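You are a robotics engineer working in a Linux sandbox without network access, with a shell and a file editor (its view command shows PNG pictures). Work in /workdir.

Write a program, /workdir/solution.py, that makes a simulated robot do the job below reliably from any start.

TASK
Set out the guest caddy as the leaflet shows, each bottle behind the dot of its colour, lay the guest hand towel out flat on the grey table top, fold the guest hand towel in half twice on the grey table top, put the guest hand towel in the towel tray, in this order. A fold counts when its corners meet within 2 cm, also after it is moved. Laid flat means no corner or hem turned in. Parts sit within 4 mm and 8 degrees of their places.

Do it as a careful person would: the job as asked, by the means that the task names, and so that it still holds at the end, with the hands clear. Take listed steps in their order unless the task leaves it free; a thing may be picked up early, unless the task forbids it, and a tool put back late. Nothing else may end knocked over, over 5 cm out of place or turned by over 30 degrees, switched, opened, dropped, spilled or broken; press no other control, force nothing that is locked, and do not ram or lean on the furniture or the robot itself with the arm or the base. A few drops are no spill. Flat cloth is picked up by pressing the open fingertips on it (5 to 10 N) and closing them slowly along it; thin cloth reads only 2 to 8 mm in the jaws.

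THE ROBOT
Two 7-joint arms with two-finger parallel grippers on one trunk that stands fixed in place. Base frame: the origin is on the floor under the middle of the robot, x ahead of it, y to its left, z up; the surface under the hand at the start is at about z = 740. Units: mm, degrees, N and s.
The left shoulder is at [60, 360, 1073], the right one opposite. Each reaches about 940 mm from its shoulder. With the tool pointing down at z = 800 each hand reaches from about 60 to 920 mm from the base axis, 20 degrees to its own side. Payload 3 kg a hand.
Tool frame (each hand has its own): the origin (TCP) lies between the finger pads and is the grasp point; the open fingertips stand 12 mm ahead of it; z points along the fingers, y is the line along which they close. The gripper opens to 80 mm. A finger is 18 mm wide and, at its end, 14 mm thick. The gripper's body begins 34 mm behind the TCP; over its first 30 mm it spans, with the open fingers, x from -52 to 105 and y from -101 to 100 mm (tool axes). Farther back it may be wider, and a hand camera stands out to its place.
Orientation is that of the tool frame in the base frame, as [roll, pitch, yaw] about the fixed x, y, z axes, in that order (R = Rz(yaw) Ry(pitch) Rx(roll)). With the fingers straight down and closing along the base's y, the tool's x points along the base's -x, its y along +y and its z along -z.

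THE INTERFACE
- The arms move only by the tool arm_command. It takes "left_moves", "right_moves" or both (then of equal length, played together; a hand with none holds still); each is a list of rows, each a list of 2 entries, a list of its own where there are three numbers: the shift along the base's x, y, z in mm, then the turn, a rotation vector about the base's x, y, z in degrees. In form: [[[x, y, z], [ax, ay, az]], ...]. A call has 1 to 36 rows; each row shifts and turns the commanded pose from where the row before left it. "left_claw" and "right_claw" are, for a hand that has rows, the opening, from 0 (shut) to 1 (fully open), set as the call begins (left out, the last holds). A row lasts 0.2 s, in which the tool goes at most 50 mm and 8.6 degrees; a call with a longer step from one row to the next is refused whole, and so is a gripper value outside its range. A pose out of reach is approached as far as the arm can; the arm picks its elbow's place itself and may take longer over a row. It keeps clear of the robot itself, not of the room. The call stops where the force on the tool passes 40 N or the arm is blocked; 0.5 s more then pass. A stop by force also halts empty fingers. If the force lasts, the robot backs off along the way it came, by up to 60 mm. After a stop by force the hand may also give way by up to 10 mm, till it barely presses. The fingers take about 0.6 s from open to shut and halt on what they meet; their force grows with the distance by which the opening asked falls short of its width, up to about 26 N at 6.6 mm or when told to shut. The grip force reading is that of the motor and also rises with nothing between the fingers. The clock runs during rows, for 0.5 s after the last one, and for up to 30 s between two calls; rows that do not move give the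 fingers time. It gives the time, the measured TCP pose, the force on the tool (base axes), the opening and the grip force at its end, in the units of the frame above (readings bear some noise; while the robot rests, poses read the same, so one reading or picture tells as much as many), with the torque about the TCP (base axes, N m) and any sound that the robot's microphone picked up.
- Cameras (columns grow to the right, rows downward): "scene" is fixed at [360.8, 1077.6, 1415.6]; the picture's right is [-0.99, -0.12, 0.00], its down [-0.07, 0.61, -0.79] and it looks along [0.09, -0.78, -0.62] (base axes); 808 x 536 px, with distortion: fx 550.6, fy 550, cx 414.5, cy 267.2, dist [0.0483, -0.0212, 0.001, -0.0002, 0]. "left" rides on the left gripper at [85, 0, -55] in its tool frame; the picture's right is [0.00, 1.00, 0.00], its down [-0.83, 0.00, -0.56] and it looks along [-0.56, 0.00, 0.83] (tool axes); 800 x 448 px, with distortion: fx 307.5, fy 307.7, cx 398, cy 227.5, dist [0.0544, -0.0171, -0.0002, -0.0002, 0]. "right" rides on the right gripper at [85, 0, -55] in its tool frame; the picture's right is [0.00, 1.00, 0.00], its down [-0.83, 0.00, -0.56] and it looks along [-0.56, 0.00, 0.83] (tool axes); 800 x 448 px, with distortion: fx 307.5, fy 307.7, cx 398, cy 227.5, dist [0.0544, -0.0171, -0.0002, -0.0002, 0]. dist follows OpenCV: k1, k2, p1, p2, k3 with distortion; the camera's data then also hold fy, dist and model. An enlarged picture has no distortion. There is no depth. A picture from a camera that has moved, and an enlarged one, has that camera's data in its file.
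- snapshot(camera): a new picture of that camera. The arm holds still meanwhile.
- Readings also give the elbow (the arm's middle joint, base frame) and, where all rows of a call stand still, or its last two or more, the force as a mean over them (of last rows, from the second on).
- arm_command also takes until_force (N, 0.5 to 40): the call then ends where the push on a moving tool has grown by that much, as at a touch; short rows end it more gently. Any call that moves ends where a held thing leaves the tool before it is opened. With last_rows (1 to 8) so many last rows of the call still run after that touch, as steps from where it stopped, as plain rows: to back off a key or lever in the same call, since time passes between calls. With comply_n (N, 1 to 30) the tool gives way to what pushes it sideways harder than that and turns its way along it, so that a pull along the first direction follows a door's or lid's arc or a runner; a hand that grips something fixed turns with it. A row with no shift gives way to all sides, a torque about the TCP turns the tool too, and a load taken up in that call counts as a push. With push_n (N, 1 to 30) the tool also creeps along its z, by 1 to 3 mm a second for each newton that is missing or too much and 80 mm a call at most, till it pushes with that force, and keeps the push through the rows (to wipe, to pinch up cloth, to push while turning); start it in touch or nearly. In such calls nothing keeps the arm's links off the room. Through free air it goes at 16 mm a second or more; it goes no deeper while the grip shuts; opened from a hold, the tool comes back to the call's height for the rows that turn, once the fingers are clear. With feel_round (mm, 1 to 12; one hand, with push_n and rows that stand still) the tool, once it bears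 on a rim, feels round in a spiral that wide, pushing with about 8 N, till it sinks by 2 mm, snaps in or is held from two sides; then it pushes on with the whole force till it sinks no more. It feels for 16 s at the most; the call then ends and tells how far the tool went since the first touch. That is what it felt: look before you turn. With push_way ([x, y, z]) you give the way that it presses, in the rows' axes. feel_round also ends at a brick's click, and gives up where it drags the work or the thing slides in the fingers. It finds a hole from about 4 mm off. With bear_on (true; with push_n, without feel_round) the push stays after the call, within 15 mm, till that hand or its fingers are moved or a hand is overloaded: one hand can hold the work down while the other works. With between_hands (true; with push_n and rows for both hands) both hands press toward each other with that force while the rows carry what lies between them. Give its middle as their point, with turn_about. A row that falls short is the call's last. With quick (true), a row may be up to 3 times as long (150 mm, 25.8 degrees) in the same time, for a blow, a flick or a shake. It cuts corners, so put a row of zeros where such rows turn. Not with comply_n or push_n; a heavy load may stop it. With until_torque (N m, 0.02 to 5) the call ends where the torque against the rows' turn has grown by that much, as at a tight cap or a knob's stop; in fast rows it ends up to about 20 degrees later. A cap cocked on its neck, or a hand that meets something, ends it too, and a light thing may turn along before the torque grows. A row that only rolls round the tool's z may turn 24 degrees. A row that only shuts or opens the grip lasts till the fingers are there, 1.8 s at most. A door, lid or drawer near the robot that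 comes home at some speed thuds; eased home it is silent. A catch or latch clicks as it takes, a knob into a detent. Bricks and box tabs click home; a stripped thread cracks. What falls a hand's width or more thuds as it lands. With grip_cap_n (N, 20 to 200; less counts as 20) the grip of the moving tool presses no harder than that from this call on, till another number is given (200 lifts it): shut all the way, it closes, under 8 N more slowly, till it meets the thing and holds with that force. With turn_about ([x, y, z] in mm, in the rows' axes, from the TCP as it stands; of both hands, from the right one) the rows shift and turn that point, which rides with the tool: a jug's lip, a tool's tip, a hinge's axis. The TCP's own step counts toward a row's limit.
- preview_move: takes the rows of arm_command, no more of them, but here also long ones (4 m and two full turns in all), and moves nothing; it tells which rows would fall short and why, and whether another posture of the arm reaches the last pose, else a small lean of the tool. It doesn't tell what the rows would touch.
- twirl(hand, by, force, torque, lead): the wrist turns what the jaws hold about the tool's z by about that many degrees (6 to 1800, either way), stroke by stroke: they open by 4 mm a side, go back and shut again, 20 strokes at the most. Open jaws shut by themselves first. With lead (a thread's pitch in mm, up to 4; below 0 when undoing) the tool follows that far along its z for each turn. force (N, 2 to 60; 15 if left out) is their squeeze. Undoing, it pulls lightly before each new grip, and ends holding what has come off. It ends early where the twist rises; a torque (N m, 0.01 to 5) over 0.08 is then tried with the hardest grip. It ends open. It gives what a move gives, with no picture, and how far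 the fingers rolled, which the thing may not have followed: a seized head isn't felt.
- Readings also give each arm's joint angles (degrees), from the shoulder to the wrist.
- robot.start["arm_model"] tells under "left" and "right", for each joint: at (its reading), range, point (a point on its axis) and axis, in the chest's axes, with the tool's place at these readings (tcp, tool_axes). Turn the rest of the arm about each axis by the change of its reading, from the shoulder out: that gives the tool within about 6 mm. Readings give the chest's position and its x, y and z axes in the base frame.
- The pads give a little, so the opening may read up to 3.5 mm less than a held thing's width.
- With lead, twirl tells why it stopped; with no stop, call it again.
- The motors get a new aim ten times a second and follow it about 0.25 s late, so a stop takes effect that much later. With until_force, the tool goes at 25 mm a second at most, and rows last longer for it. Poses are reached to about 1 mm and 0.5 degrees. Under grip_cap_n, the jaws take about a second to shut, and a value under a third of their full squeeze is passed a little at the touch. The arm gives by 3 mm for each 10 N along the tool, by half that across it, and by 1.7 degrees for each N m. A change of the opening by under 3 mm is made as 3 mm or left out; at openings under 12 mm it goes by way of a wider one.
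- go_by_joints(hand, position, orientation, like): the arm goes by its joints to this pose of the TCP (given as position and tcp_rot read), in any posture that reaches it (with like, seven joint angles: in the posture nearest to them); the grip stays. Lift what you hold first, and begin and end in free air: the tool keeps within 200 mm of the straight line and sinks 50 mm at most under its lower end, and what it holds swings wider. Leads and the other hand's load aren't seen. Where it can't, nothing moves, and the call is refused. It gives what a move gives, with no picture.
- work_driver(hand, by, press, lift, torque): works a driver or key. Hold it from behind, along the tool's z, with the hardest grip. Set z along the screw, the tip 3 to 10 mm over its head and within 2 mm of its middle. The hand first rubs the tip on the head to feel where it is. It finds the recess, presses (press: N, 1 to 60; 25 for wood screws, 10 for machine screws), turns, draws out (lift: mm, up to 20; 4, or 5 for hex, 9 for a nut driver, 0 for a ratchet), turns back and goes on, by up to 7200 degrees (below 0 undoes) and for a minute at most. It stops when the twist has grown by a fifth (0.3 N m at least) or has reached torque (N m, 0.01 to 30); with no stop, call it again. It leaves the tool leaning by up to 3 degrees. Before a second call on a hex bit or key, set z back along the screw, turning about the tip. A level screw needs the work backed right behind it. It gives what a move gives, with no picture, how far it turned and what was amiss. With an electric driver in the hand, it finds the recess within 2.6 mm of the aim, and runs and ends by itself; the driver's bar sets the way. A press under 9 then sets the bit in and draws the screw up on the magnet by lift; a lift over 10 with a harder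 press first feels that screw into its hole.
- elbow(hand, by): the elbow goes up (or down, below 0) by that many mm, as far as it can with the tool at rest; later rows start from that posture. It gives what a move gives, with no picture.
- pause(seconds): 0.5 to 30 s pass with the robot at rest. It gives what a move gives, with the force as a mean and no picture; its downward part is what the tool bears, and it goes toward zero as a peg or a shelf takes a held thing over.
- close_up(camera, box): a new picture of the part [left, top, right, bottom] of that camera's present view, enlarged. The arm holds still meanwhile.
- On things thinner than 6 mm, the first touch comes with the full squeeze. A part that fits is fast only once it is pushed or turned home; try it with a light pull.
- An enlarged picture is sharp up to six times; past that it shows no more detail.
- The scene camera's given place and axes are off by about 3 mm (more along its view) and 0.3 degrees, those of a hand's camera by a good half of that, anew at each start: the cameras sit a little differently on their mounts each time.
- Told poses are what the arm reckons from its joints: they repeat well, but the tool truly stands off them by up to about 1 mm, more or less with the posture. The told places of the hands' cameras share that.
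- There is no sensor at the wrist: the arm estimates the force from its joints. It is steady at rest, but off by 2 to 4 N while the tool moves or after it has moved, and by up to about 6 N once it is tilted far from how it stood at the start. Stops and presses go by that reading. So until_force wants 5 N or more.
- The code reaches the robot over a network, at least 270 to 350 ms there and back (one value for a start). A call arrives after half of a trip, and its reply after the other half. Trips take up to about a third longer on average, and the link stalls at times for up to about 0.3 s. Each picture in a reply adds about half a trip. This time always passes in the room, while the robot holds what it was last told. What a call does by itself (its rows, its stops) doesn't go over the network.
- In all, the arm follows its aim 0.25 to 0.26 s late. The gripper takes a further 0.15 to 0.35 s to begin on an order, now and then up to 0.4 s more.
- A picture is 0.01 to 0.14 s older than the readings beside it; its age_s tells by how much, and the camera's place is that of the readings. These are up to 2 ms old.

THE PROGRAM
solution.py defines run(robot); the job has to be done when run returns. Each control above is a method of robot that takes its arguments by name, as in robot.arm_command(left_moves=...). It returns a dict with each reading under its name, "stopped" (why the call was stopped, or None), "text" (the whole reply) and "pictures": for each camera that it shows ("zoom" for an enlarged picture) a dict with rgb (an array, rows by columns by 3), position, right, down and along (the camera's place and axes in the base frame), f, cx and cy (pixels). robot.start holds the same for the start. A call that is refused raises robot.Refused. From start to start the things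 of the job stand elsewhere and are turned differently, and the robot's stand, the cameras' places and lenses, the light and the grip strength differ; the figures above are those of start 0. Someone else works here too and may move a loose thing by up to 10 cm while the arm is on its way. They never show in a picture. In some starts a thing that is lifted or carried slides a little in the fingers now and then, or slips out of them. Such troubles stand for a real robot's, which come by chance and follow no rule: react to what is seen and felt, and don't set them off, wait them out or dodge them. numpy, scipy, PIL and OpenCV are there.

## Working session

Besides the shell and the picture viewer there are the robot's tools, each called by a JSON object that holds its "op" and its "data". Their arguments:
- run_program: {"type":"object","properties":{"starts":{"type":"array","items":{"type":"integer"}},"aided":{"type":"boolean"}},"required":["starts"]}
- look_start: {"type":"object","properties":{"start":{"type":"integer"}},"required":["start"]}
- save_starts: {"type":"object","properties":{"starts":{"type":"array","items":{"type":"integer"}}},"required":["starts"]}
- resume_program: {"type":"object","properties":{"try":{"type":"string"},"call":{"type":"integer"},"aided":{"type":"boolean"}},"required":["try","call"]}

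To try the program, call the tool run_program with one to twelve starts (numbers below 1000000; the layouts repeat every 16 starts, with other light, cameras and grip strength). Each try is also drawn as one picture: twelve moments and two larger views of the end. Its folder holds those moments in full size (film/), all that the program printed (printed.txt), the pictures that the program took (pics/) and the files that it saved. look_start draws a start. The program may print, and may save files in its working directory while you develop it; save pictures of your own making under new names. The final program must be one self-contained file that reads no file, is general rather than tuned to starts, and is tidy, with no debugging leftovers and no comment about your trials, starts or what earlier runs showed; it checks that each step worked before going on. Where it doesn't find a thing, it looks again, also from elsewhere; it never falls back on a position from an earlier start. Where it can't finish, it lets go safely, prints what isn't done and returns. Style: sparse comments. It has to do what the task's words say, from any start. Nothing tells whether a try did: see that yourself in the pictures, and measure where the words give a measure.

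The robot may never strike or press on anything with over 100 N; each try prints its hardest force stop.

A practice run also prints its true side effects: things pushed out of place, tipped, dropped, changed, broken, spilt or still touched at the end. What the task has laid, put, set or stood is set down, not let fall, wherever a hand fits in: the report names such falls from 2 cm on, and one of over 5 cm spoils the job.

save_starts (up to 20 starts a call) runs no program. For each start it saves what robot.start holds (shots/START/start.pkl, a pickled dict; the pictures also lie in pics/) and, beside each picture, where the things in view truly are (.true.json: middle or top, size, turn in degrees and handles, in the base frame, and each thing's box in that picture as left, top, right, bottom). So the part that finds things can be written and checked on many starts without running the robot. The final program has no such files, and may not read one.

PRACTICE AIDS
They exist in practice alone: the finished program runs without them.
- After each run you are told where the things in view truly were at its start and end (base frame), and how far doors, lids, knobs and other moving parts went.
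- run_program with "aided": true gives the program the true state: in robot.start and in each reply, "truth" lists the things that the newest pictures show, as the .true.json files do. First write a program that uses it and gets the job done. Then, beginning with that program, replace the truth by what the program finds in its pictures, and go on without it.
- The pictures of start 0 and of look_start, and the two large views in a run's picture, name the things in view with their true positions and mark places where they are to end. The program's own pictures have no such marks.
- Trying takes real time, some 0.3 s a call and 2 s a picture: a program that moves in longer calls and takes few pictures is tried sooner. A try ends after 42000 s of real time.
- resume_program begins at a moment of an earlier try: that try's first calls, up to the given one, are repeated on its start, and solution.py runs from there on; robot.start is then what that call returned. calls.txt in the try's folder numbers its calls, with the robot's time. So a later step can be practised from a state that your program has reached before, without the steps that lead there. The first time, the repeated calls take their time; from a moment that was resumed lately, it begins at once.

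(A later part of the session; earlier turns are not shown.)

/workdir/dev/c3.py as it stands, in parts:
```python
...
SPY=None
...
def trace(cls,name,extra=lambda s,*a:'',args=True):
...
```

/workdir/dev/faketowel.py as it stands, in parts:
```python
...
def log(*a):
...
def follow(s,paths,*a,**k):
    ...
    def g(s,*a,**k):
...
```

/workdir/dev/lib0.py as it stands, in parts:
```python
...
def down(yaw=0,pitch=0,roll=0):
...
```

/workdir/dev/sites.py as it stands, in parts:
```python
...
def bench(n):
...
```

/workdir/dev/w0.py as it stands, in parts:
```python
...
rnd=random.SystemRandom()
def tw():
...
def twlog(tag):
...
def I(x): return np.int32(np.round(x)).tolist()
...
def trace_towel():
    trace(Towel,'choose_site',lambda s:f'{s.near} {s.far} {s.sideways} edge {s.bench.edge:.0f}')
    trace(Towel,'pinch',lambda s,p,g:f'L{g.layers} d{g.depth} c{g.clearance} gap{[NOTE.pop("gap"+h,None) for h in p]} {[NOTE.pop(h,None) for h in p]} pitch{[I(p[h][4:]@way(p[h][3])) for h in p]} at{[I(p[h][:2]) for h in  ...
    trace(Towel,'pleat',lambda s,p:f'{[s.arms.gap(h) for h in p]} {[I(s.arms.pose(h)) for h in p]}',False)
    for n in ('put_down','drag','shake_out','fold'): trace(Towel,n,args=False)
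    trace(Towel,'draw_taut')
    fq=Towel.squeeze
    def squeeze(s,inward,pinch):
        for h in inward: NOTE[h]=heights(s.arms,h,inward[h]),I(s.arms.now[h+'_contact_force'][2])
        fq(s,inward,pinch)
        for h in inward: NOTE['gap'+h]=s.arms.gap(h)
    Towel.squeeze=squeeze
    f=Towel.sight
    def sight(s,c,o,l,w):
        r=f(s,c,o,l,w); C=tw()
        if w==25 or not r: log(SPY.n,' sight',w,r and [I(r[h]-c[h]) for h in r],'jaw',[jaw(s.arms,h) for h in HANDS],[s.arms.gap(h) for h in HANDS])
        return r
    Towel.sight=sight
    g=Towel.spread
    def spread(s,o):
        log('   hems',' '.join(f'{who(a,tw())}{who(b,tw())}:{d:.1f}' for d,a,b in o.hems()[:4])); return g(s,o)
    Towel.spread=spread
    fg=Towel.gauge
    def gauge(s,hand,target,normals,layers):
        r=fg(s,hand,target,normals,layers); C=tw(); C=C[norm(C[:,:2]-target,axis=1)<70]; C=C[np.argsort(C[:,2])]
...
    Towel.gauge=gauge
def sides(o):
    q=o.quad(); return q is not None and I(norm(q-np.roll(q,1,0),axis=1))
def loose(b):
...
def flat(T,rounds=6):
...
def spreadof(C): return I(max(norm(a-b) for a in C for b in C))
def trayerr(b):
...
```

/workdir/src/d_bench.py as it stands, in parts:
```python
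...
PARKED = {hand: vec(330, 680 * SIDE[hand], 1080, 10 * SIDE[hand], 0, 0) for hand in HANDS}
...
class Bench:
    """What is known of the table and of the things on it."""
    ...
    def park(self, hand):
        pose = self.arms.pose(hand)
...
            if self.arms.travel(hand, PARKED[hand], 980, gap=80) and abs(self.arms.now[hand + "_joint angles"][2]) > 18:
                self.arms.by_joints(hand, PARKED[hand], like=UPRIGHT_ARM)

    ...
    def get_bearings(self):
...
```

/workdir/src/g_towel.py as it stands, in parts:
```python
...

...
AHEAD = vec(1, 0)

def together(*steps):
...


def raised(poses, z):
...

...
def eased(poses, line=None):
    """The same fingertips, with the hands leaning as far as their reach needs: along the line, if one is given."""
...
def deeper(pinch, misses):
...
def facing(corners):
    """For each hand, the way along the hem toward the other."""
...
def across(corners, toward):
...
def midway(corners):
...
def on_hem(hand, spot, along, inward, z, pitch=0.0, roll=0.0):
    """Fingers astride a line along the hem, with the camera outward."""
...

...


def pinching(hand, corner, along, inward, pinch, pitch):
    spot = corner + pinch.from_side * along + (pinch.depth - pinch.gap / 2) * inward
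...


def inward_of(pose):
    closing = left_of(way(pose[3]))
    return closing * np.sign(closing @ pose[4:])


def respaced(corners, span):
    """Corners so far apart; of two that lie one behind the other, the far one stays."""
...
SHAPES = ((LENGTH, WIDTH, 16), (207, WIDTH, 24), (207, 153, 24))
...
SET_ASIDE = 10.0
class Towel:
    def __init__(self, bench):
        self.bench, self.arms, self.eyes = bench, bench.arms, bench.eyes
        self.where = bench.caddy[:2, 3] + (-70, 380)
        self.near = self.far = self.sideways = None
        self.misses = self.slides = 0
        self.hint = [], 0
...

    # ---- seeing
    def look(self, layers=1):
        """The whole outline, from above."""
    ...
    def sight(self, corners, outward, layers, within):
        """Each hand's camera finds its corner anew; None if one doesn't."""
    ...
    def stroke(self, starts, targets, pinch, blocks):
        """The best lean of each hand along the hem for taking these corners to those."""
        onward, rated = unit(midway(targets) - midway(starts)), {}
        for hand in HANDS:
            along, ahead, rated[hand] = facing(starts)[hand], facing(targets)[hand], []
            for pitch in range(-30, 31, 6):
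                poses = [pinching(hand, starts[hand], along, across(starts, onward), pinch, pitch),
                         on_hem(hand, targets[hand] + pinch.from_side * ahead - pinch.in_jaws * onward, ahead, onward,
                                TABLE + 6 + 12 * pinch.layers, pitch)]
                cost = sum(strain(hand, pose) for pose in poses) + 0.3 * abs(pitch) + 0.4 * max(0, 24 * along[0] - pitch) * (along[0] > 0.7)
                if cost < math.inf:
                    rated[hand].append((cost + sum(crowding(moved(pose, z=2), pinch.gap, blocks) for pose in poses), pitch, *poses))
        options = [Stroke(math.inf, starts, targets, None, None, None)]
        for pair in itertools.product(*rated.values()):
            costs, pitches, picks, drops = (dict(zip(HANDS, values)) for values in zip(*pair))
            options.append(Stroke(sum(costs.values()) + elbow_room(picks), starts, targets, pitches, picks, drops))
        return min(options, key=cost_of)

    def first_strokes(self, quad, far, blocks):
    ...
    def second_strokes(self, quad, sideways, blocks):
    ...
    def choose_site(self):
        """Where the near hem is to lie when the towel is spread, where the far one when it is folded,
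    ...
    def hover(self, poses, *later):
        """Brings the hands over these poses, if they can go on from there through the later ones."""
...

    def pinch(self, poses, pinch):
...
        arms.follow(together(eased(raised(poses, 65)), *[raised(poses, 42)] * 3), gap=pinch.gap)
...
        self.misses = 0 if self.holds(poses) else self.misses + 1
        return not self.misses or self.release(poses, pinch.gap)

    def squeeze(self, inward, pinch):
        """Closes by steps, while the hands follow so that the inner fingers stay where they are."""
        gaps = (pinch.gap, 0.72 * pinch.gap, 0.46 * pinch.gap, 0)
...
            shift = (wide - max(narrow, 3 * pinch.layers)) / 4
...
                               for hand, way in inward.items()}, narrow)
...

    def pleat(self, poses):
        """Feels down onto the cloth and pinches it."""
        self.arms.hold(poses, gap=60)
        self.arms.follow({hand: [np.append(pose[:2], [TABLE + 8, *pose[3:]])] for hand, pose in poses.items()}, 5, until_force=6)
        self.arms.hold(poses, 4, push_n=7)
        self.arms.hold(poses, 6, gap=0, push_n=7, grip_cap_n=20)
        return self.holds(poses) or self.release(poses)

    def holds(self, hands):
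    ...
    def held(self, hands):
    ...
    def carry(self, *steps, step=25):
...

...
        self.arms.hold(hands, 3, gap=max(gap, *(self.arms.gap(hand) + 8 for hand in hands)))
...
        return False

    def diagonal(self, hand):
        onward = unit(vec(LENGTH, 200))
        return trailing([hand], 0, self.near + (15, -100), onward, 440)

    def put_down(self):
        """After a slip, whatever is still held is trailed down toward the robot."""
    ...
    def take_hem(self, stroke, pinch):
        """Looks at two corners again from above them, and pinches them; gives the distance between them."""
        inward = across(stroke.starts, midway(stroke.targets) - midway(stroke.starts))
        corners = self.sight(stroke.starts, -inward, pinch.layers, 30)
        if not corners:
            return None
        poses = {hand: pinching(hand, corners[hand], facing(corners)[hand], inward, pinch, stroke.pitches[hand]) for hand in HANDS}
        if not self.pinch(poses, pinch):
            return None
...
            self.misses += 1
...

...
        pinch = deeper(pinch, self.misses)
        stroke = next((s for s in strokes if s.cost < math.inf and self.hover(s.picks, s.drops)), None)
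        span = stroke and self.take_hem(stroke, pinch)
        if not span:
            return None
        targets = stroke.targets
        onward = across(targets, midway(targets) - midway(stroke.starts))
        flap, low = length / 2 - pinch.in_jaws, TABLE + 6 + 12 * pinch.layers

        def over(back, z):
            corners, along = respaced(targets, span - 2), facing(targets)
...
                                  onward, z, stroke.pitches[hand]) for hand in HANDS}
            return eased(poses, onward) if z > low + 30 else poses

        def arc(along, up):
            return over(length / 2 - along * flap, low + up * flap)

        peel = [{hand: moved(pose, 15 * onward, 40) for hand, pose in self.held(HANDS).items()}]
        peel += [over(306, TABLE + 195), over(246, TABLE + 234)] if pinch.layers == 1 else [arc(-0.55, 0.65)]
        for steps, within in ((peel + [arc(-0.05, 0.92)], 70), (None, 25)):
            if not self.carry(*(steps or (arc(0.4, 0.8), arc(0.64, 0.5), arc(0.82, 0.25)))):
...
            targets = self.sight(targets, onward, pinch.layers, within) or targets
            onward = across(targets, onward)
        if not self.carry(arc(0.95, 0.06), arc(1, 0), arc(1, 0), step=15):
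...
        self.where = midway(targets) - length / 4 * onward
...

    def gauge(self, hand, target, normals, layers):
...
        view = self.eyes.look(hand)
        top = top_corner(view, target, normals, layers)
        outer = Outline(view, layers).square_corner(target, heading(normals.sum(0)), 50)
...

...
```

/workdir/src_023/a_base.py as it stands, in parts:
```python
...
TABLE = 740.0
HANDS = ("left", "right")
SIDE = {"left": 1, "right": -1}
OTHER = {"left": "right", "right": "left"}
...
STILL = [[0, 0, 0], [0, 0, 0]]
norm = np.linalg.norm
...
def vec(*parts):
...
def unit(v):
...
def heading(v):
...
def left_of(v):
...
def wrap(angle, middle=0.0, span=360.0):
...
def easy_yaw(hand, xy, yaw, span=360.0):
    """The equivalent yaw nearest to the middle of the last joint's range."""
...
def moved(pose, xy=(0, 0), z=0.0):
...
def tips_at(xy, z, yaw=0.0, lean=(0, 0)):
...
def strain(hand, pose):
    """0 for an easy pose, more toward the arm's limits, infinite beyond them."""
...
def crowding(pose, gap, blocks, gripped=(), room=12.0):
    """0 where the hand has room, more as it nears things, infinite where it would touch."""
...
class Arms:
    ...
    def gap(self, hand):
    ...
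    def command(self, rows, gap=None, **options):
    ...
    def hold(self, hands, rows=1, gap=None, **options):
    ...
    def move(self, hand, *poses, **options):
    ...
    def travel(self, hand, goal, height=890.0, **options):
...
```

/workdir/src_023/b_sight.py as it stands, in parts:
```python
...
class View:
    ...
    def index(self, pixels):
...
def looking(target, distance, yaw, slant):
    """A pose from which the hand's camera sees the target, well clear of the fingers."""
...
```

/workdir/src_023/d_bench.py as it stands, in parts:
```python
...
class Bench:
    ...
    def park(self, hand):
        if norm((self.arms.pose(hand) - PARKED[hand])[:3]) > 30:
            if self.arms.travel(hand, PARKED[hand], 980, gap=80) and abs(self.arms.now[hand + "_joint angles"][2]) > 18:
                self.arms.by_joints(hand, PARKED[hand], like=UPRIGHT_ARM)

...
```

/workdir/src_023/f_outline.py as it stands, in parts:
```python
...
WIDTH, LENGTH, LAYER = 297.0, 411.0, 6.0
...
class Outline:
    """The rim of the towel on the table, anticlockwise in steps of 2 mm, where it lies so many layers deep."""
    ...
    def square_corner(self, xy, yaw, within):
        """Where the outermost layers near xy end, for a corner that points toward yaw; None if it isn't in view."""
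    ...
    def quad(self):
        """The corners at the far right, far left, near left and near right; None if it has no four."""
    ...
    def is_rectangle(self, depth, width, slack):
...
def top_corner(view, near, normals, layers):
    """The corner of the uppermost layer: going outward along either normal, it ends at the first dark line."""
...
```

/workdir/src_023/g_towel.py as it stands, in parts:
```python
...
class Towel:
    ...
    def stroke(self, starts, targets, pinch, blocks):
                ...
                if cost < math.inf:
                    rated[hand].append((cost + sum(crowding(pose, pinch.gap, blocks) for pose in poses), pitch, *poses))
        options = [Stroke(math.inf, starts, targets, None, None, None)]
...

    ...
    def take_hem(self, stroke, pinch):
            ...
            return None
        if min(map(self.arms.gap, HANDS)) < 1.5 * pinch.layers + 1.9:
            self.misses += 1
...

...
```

```bash
cd /workdir; cp -r src src_023; python - <<'EOF'
s=open('src/g_towel.py').read()
def rep(a,b):
    global s
    assert s.count(a)==1,(s.count(a),a); s=s.replace(a,b)
def between(a,b,new):
    global s
    i=s.index(a); j=s.index(b,i) if b else len(s); s=s[:i]+new+s[j:]
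between('# The inner finger pins','AHEAD = vec','''# The inner finger pins the cloth so deep from its edge. The outer one, so high over the table, pushes the edge up
# against it. What ends up in the jaws falls flat again when they open.
Pinch = namedtuple("Pinch", "layers depth gap clearance from_side in_jaws")
SINGLE, DOUBLE, PACKET = Pinch(1, 34, 41, 1.0, 14, 35), Pinch(2, 46, 52, 0.3, 20, 44), Pinch(4, 56, 63, -0.5, 0, 44)
PRESSED_LAYER, ARM_GIVE = 3.6, 1.8
''')
between('def pinching(','def inward_of','''def slope_of(pinch):
    return (PRESSED_LAYER * pinch.layers - pinch.clearance) / (pinch.gap + 14)


def pinching(hand, corner, along, inward, pinch, pitch):
    spot = corner + pinch.from_side * along + (pinch.depth - pinch.gap / 2) * inward
    z = TABLE + 0.3 + PRESSED_LAYER * pinch.layers - slope_of(pinch) * pinch.gap / 2 + 0.157 * abs(pitch)
    return on_hem(hand, spot, along, inward, z, pitch, math.degrees(slope_of(pinch)))


''')
s=s.replace('crowding(pose, pinch.gap, blocks)','crowding(moved(pose, z=2), pinch.gap, blocks)')
between('    def pinch(self','    def pleat','''    def pinch(self, poses, pinch):
        arms, near = self.arms, raised(poses, 3 + 2.4 * pinch.layers)
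        arms.follow(together(eased(raised(poses, 65)), *[raised(poses, 42)] * 3), gap=pinch.gap)
        arms.follow(together(near), 8, until_force=9)
        if all(arms.pose(hand)[2] < near[hand][2] + 8 for hand in poses):
            arms.follow(together(*[raised(poses, -ARM_GIVE)] * 2), 0.8 + 0.4 * pinch.layers, grip_cap_n=20)
            self.squeeze({hand: inward_of(pose) for hand, pose in poses.items()}, pinch)
        self.misses = 0 if self.holds(poses) else self.misses + 1
        return not self.misses or self.release(poses, pinch.gap)

    def squeeze(self, inward, pinch):
        """Closes by steps, while the hands follow so that the inner fingers stay where they are."""
        gaps = (pinch.gap, 0.72 * pinch.gap, 0.46 * pinch.gap, 0)
        for wide, narrow, sink in zip(gaps, gaps[1:], (slope_of(pinch), slope_of(pinch) / 2, 0)):
            shift = (wide - max(narrow, 3 * pinch.layers)) / 4
            self.arms.command({hand: [[(shift * vec(way, -sink)).tolist(), [0, 0, 0]]] * 2 + [STILL]
                               for hand, way in inward.items()}, narrow)
        self.arms.command({hand: [[[0, 0, 5], [0, 0, 0]]] + [STILL] * 2 for hand in inward}, 0)

''')
between('    def release(','    def diagonal','''    def release(self, hands, gap=50, wipe=(0, 0, 0)):
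        self.arms.hold(hands, 3, gap=max(gap, *(self.arms.gap(hand) + 8 for hand in hands)))
        poses = {hand: moved(pose, wipe[:2], wipe[2]) for hand, pose in self.held(hands).items()}
        self.arms.follow(together(poses, raised(poses, 25), eased(raised(poses, 100))), 20)
        return False

''')
rep("if min(map(self.arms.gap, HANDS)) < 1.5 * pinch.layers + 1.9:","if min(map(self.arms.gap, HANDS)) < 2.4 * pinch.layers:")
between('    def fold(self',None,'''    def fold(self, strokes, pinch, length, aim):
        """Carries a hem over onto the opposite one, to end off its outermost corners by the aim; in the first fold the
        whole towel is drawn along to the far end of the site. Gives how far apart the corners end, None if nothing changed."""
        pinch = deeper(pinch, self.misses)
        stroke = next((s for s in strokes if s.cost < math.inf and self.hover(s.picks, s.drops)), None)
        span = stroke and self.take_hem(stroke, pinch)
        if not span:
            return None
        targets = stroke.targets
        onward = across(targets, midway(targets) - midway(stroke.starts))
        flap, low = length / 2 - pinch.in_jaws, TABLE + 6 + 12 * pinch.layers

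        def over(back, z):
            corners, along = respaced(targets, span - 2), facing(targets)
            poses = {hand: on_hem(hand, corners[hand] + aim + pinch.from_side * along[hand] - back * onward, along[hand],
                                  onward, z, stroke.pitches[hand]) for hand in HANDS}
            return eased(poses, onward) if z > low + 30 else poses

        def arc(along, up):
            return over(length / 2 - along * flap, low + up * flap)

        peel = [{hand: moved(pose, 15 * onward, 40) for hand, pose in self.held(HANDS).items()}]
        peel += [over(306, TABLE + 195), over(246, TABLE + 234)] if pinch.layers == 1 else [arc(-0.55, 0.65)]
        for steps, within in ((peel + [arc(-0.05, 0.92)], 70), (None, 25)):
            if not self.carry(*(steps or (arc(0.4, 0.8), arc(0.64, 0.5), arc(0.82, 0.25)))):
                return self.put_down() or math.inf
            targets = self.sight(targets, onward, pinch.layers, within) or targets
            onward = across(targets, onward)
        if not self.carry(arc(0.95, 0.06), arc(1, 0), arc(1, 0), step=15):
            return self.put_down() or math.inf
        self.release(HANDS, pinch.gap + 6, self.wipe * vec((pinch.gap / 2 + pinch.in_jaws) * onward, -2))
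        self.where = midway(targets) - length / 4 * onward
        return self.scatter(targets, onward, stroke.pitches, 2 * pinch.layers)

    def gauge(self, hand, target, normals, layers):
        """Along the two normals: how far the top layer's corner, and how far the outermost, lie beyond the target."""
        view = self.eyes.look(hand)
        top = top_corner(view, target, normals, layers)
        outer = Outline(view, layers).square_corner(target, heading(normals.sum(0)), 50)
        return None if top is None or outer is None else (normals @ (top - target), normals @ (outer - target))

    def scatter(self, targets, onward, pitches, layers):
        """How far apart the corners lie that a fold has brought together."""
        along = facing(targets)
        hands, worst = [hand for hand in HANDS if along[hand][0] < 0.7], 0.0
        for hand in set(HANDS) - set(hands):
            self.bench.park(hand)
        self.arms.follow(together(eased({hand: on_hem(hand, targets[hand] + 22 * along[hand] + 55 * onward, along[hand], onward,
                                                      TABLE + 135, pitches[hand]) for hand in hands})), gap=80)
        for hand in hands:
            seen = self.gauge(hand, targets[hand], np.array([onward, -along[hand]]), layers)
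            if seen is None:
                return math.inf
            lowest = (-self.set_aside * (layers > 2), -1)
            worst = max(worst, norm(np.ptp([*seen, lowest], axis=0)))
        return worst

    def first_fold(self, quad):
        return self.fold(self.first_strokes(quad, self.far, self.bench.blocks()), SINGLE, LENGTH, vec(0, self.set_aside * self.sideways))

    def second_fold(self, quad):
        aim = vec(0, -self.set_aside * self.sideways)
        return self.fold(self.second_strokes(quad, self.sideways, self.bench.blocks()), DOUBLE, WIDTH, aim)

    def ways_to_stow(self, quad, middle, axis, floor):
        """(cost, pinch, steps): the short hems are pinched beside the corners, lifted till the packet hangs, and trailed down."""
        along, length, blocks = unit(quad[1] - quad[0]), SHAPES[2][0], self.bench.blocks()
        inward, hanging, end = left_of(along), length - PACKET.in_jaws, length / 2 - PACKET.in_jaws
        aside = self.sideways * (norm(quad[1] - quad[0]) / 2 - self.from_corner)
        spot = quad[:2].mean(0) + aside * along
        for hand, sense, onward in itertools.product(HANDS, (1, -1), (axis, -axis)):
            picks = [pinching(hand, spot, sense * along, inward, PACKET, pitch) for pitch in range(-18, 19, 6)]
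            cost, pick = min(((strain(hand, pose) + abs(pose[4:] @ along) + crowding(moved(pose, z=3), PACKET.gap, blocks), pose)
                              for pose in picks), key=cost_of)
            yaw = easy_yaw(hand, middle, pick[3] + heading(onward) - heading(-inward))
            steps = [eased({hand: moved(pick, (back * hanging + 25) * inward, up * hanging + 35)})
                     for back, up in ((0.03, 0), (0.2, 0.5), (0.4, 1.2))]
            steps += [eased({hand: tips_at(middle + aside * left_of(onward) + (end - back * hanging) * onward,
                                           floor + 28 + up * hanging, yaw)}, onward)
                      for back, up in ((1.05, 1.25), (1.03, 0.88), (0.82, 0.65), (0.42, 0.3), (0.18, 0.08), (0, 0))]
            cost += sum(strain(hand, step[hand]) + 0.2 * norm(step[hand][4:]) for step in steps[3:]) / 3 + 0.05 * abs(yaw - pick[3])
            yield cost + norm(steps[-1][hand][4:]), {hand: pick}, steps

    def stow(self, quad, middle, axis, floor):
        ways = sorted(self.ways_to_stow(quad, middle, axis, floor), key=cost_of)
        poses, steps = next((way[1:] for way in ways if way[0] < math.inf and self.hover(way[1], *way[2])), (None, None))
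        if not poses or not self.pinch(poses, PACKET):
            return None
        if not (self.carry(*steps[:4]) and self.arms.hold(poses, 3) and self.carry(*steps[4:])):
            return self.put_down()
        self.release(poses, 66)
        self.where = middle
        return True
''')
rep("        self.hint = [], 0\n","        self.hint = [], 0\n        self.wipe, self.set_aside, self.from_corner = 1, SET_ASIDE, 50\n")
open('src/g_towel.py','w').write(s)
s=open('src/d_bench.py').read()
rep('''        if norm((self.arms.pose(hand) - PARKED[hand])[:3]) > 30:
            if self''','''        pose = self.arms.pose(hand)
        if norm((pose - PARKED[hand])[:3]) > 30:
            aside = eased({hand: moved(pose, (0, 150 * SIDE[hand]))})[hand]
            if norm((pose - self.arms.pose(OTHER[hand]))[:2]) < 240 and not crowding(aside, 80, self.blocks()):
                self.arms.move(hand, aside)
            if self''')
open('src/d_bench.py','w').write(s)
s=open('dev/w0.py').read()
rep("r{g.rise} p{g.press}","c{g.clearance}")
between("        log(SPY.n,' gauge'","    Towel.gauge=gauge","""        log(SPY.n,' gauge',hand[0],layers,r and (I(r[0]),I(r[1])),'truth low..top',[I(normals@(c[:2]-target))+[int(c[2]-740)] for c in C]); return r
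""")
between("    trace(Towel,'smooth'","def sides","")
open('dev/w0.py','w').write(s)
EOF
cat > dev/w4.py <<'EOF'
def rel(C,o,order):
    q=o.quad(); C=C[order]
    if q is None: return None
    i=norm(q-C[:,:2].mean(0),axis=1).argmin(); a,b=sorted((q[i]-q[i-1],q[i]-q[(i+1)%4]),key=norm)[::-1]
    return [I([(c-C[0])[:2]@unit(a),(c-C[0])[:2]@unit(b),c[2]-740]) for c in C],spreadof(C[:,:2])
def packet(o): return o.quad() is not None and (o.is_rectangle(207,153,40) or o.is_rectangle(153,207,40))
def hemfirst(T,o):
    q=o.quad(); i=norm(q-tw()[:,:2].mean(0),axis=1).argmin()
    if norm(q[i]-q[i-1])<norm(q[i]-q[(i+1)%4]): T.sideways=1; return np.roll(q,1-i,0)
    T.sideways=-1; return np.roll(q,-i,0)
@guarded
def run(robot):
    global SINGLE,DOUBLE,PACKET
    trace_towel()
    b=Bench(robot); b.get_bearings(); loose(b); T=Towel(b); T.choose_site(); A=b.arms
    o=flat(T,4)
    if not o: return
    T.set_aside=rnd.choice([12,16]); T.wipe=rnd.choice([0,1]); log('aside',T.set_aside,'wipe',T.wipe)
    for k in range(3):
        r=T.first_fold(o.quad())
        if r is not None: break
        o=T.look(1)
        if not o.is_rectangle(*SHAPES[0]): return twlog('lost')
    o=T.look(2); C=tw(); C=C[np.argsort(C[:,1])]; e=lambda P:I(np.subtract(*P[np.argsort(-P[:,2])])); log(SPY.t,'ERR1',r and round(min(r,999)),e(C[2:]),e(C[:2]),sides(o),T.sideways)
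    if not o.is_rectangle(*SHAPES[1]): return twlog('lost')
    T.wipe=rnd.choice([0,1]); d=rnd.choice([40,48]); DOUBLE=DOUBLE._replace(depth=d,gap=d+6,in_jaws=DOUBLE.in_jaws+.7*(d-46)-8); log('wipe',T.wipe)
    for k in range(3):
        r=T.second_fold(o.quad())
        if r is not None: break
        o=T.look(2)
        if not o.is_rectangle(207,297,35): return twlog('lost')
    o=T.look(4); order=np.argsort(tw()[:,2]); log(SPY.t,'ERR2',r and round(min(r,999)),rel(tw(),o,order),sides(o),trayerr(b))
    home=o.middle
    for n in range(6):
        if not packet(o): return twlog('lost')
        T.from_corner=rnd.choice([30,50,72]); d=rnd.choice([54,64]); PACKET=PACKET._replace(depth=d,gap=d+7,in_jaws=44+.7*(d-56))
        tray=n==5 or n==2 and rnd.random()<.5; q=hemfirst(T,o); F=b.tray
        middle,axis,floor=(F[:2,3],F[:2,0],746) if tray else (home,vec(1,0),740)
        r=T.stow(q,middle,axis,floor); o=T.look(4)
        q=o.quad(); yaw=q is not None and I(wrap(heading(q[0]-q[3]+q[1]-q[2])-heading(axis),0,90))
        log(SPY.n,SPY.t,'TRIAL',T.from_corner,d,'tray'*tray,r,rel(tw(),o,order),'mid',I([(o.middle-middle)@axis,(o.middle-middle)@left_of(axis)]),yaw,sides(o))
        if tray:
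            c=tw()[:,:2].mean(0); yaw=heading(middle-c); pose=min((looking(vec(c,760),230,easy_yaw('left',c,yaw+k),35) for k in(0,-45,45,180)),key=lambda p:strain('left',p)); A.travel('left',pose,900); T.eyes.look('left'); return
EOF
sed -i 's/def pulled(s,st,p):/def pulled(s,st,p,*a):/' dev/faketowel.py; dev/mk.sh w0 w4; python dev/faketowel.py w0.py,w4.py 0 -v 2>&1 | cut -c1-200 | tail -32
```

```text
2123 solution.py
layout 0
0 0 choose_site -> None  [364. 286.] [564. 246.] 1 edge 288 cpu4
3 0.0 look a0.34 [192, 203, 212, 224] [[307, 329, 743], [396, 124, 743], [558, 193, 743], [565, 245, 743]] 1 750
   hems -0:5.2 01:5.6 -0:6.5 -1:6.6
BAD ['spread', 'spread', 'pinch'] left [328.9 315.5 798.5 -66.6  -2.3  12.1] 213 -12
BAD ['spread', 'spread', 'pinch'] left [328.9 315.5 789.4 -66.6  -2.3  12.1] 216 -12
12 0.0 pinch -> True  L1 d34 c1.0 gap[4, 4] [([4.1, 1.9], 0), ([6.0, 3.8], 0)] pitch[-12, 24] at[[329, 316], [406, 140]] 
15 0.0 draw_taut 110.00 -> 188.00   
BAD ['spread', 'lay', 'release'] right [382.5 392.4 777.9   0.   15.8  36.8] 648 -112
23 0.0 look a0.99 [410, 298, 411, 297] [[775, 137, 743], [775, 434, 743], [364, 434, 743], [364, 137, 743]] 1 750
aside 16 wipe 0
34 0.0 pinch -> True  L1 d34 c1.0 gap[4, 4] [([2.2, 0.0], 0), ([2.2, 0.0], 0)] pitch[0, 0] at[[378, 417], [378, 153]] 
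37  sight 70 None jaw [[], []] [4, 4]
40  sight 25 [[3, -2], [2, 0]] jaw [[], []] [4, 4]
45  gauge l 2 None truth low..top [[-3, 2, 3]]
45 0.0 fold -> inf   
0.0 ERR1 999 [207, 0, 0] [207, 0, 0] [204, 294, 204, 293] 1
wipe 1
60 0.0 pinch -> True  L2 d40 c0.3 gap[4, 4] [([7.9, 2.0], 0), ([9.7, 3.9], 0)] pitch[12, 24] at[[545, 111], [372, 112]] 
62 0.0 fold -> None   
66 0.0 lost [[564, 246, 743], [564, 394, 743], [357, 394, 743], [357, 246, 743]] 1 750
  t 265
```

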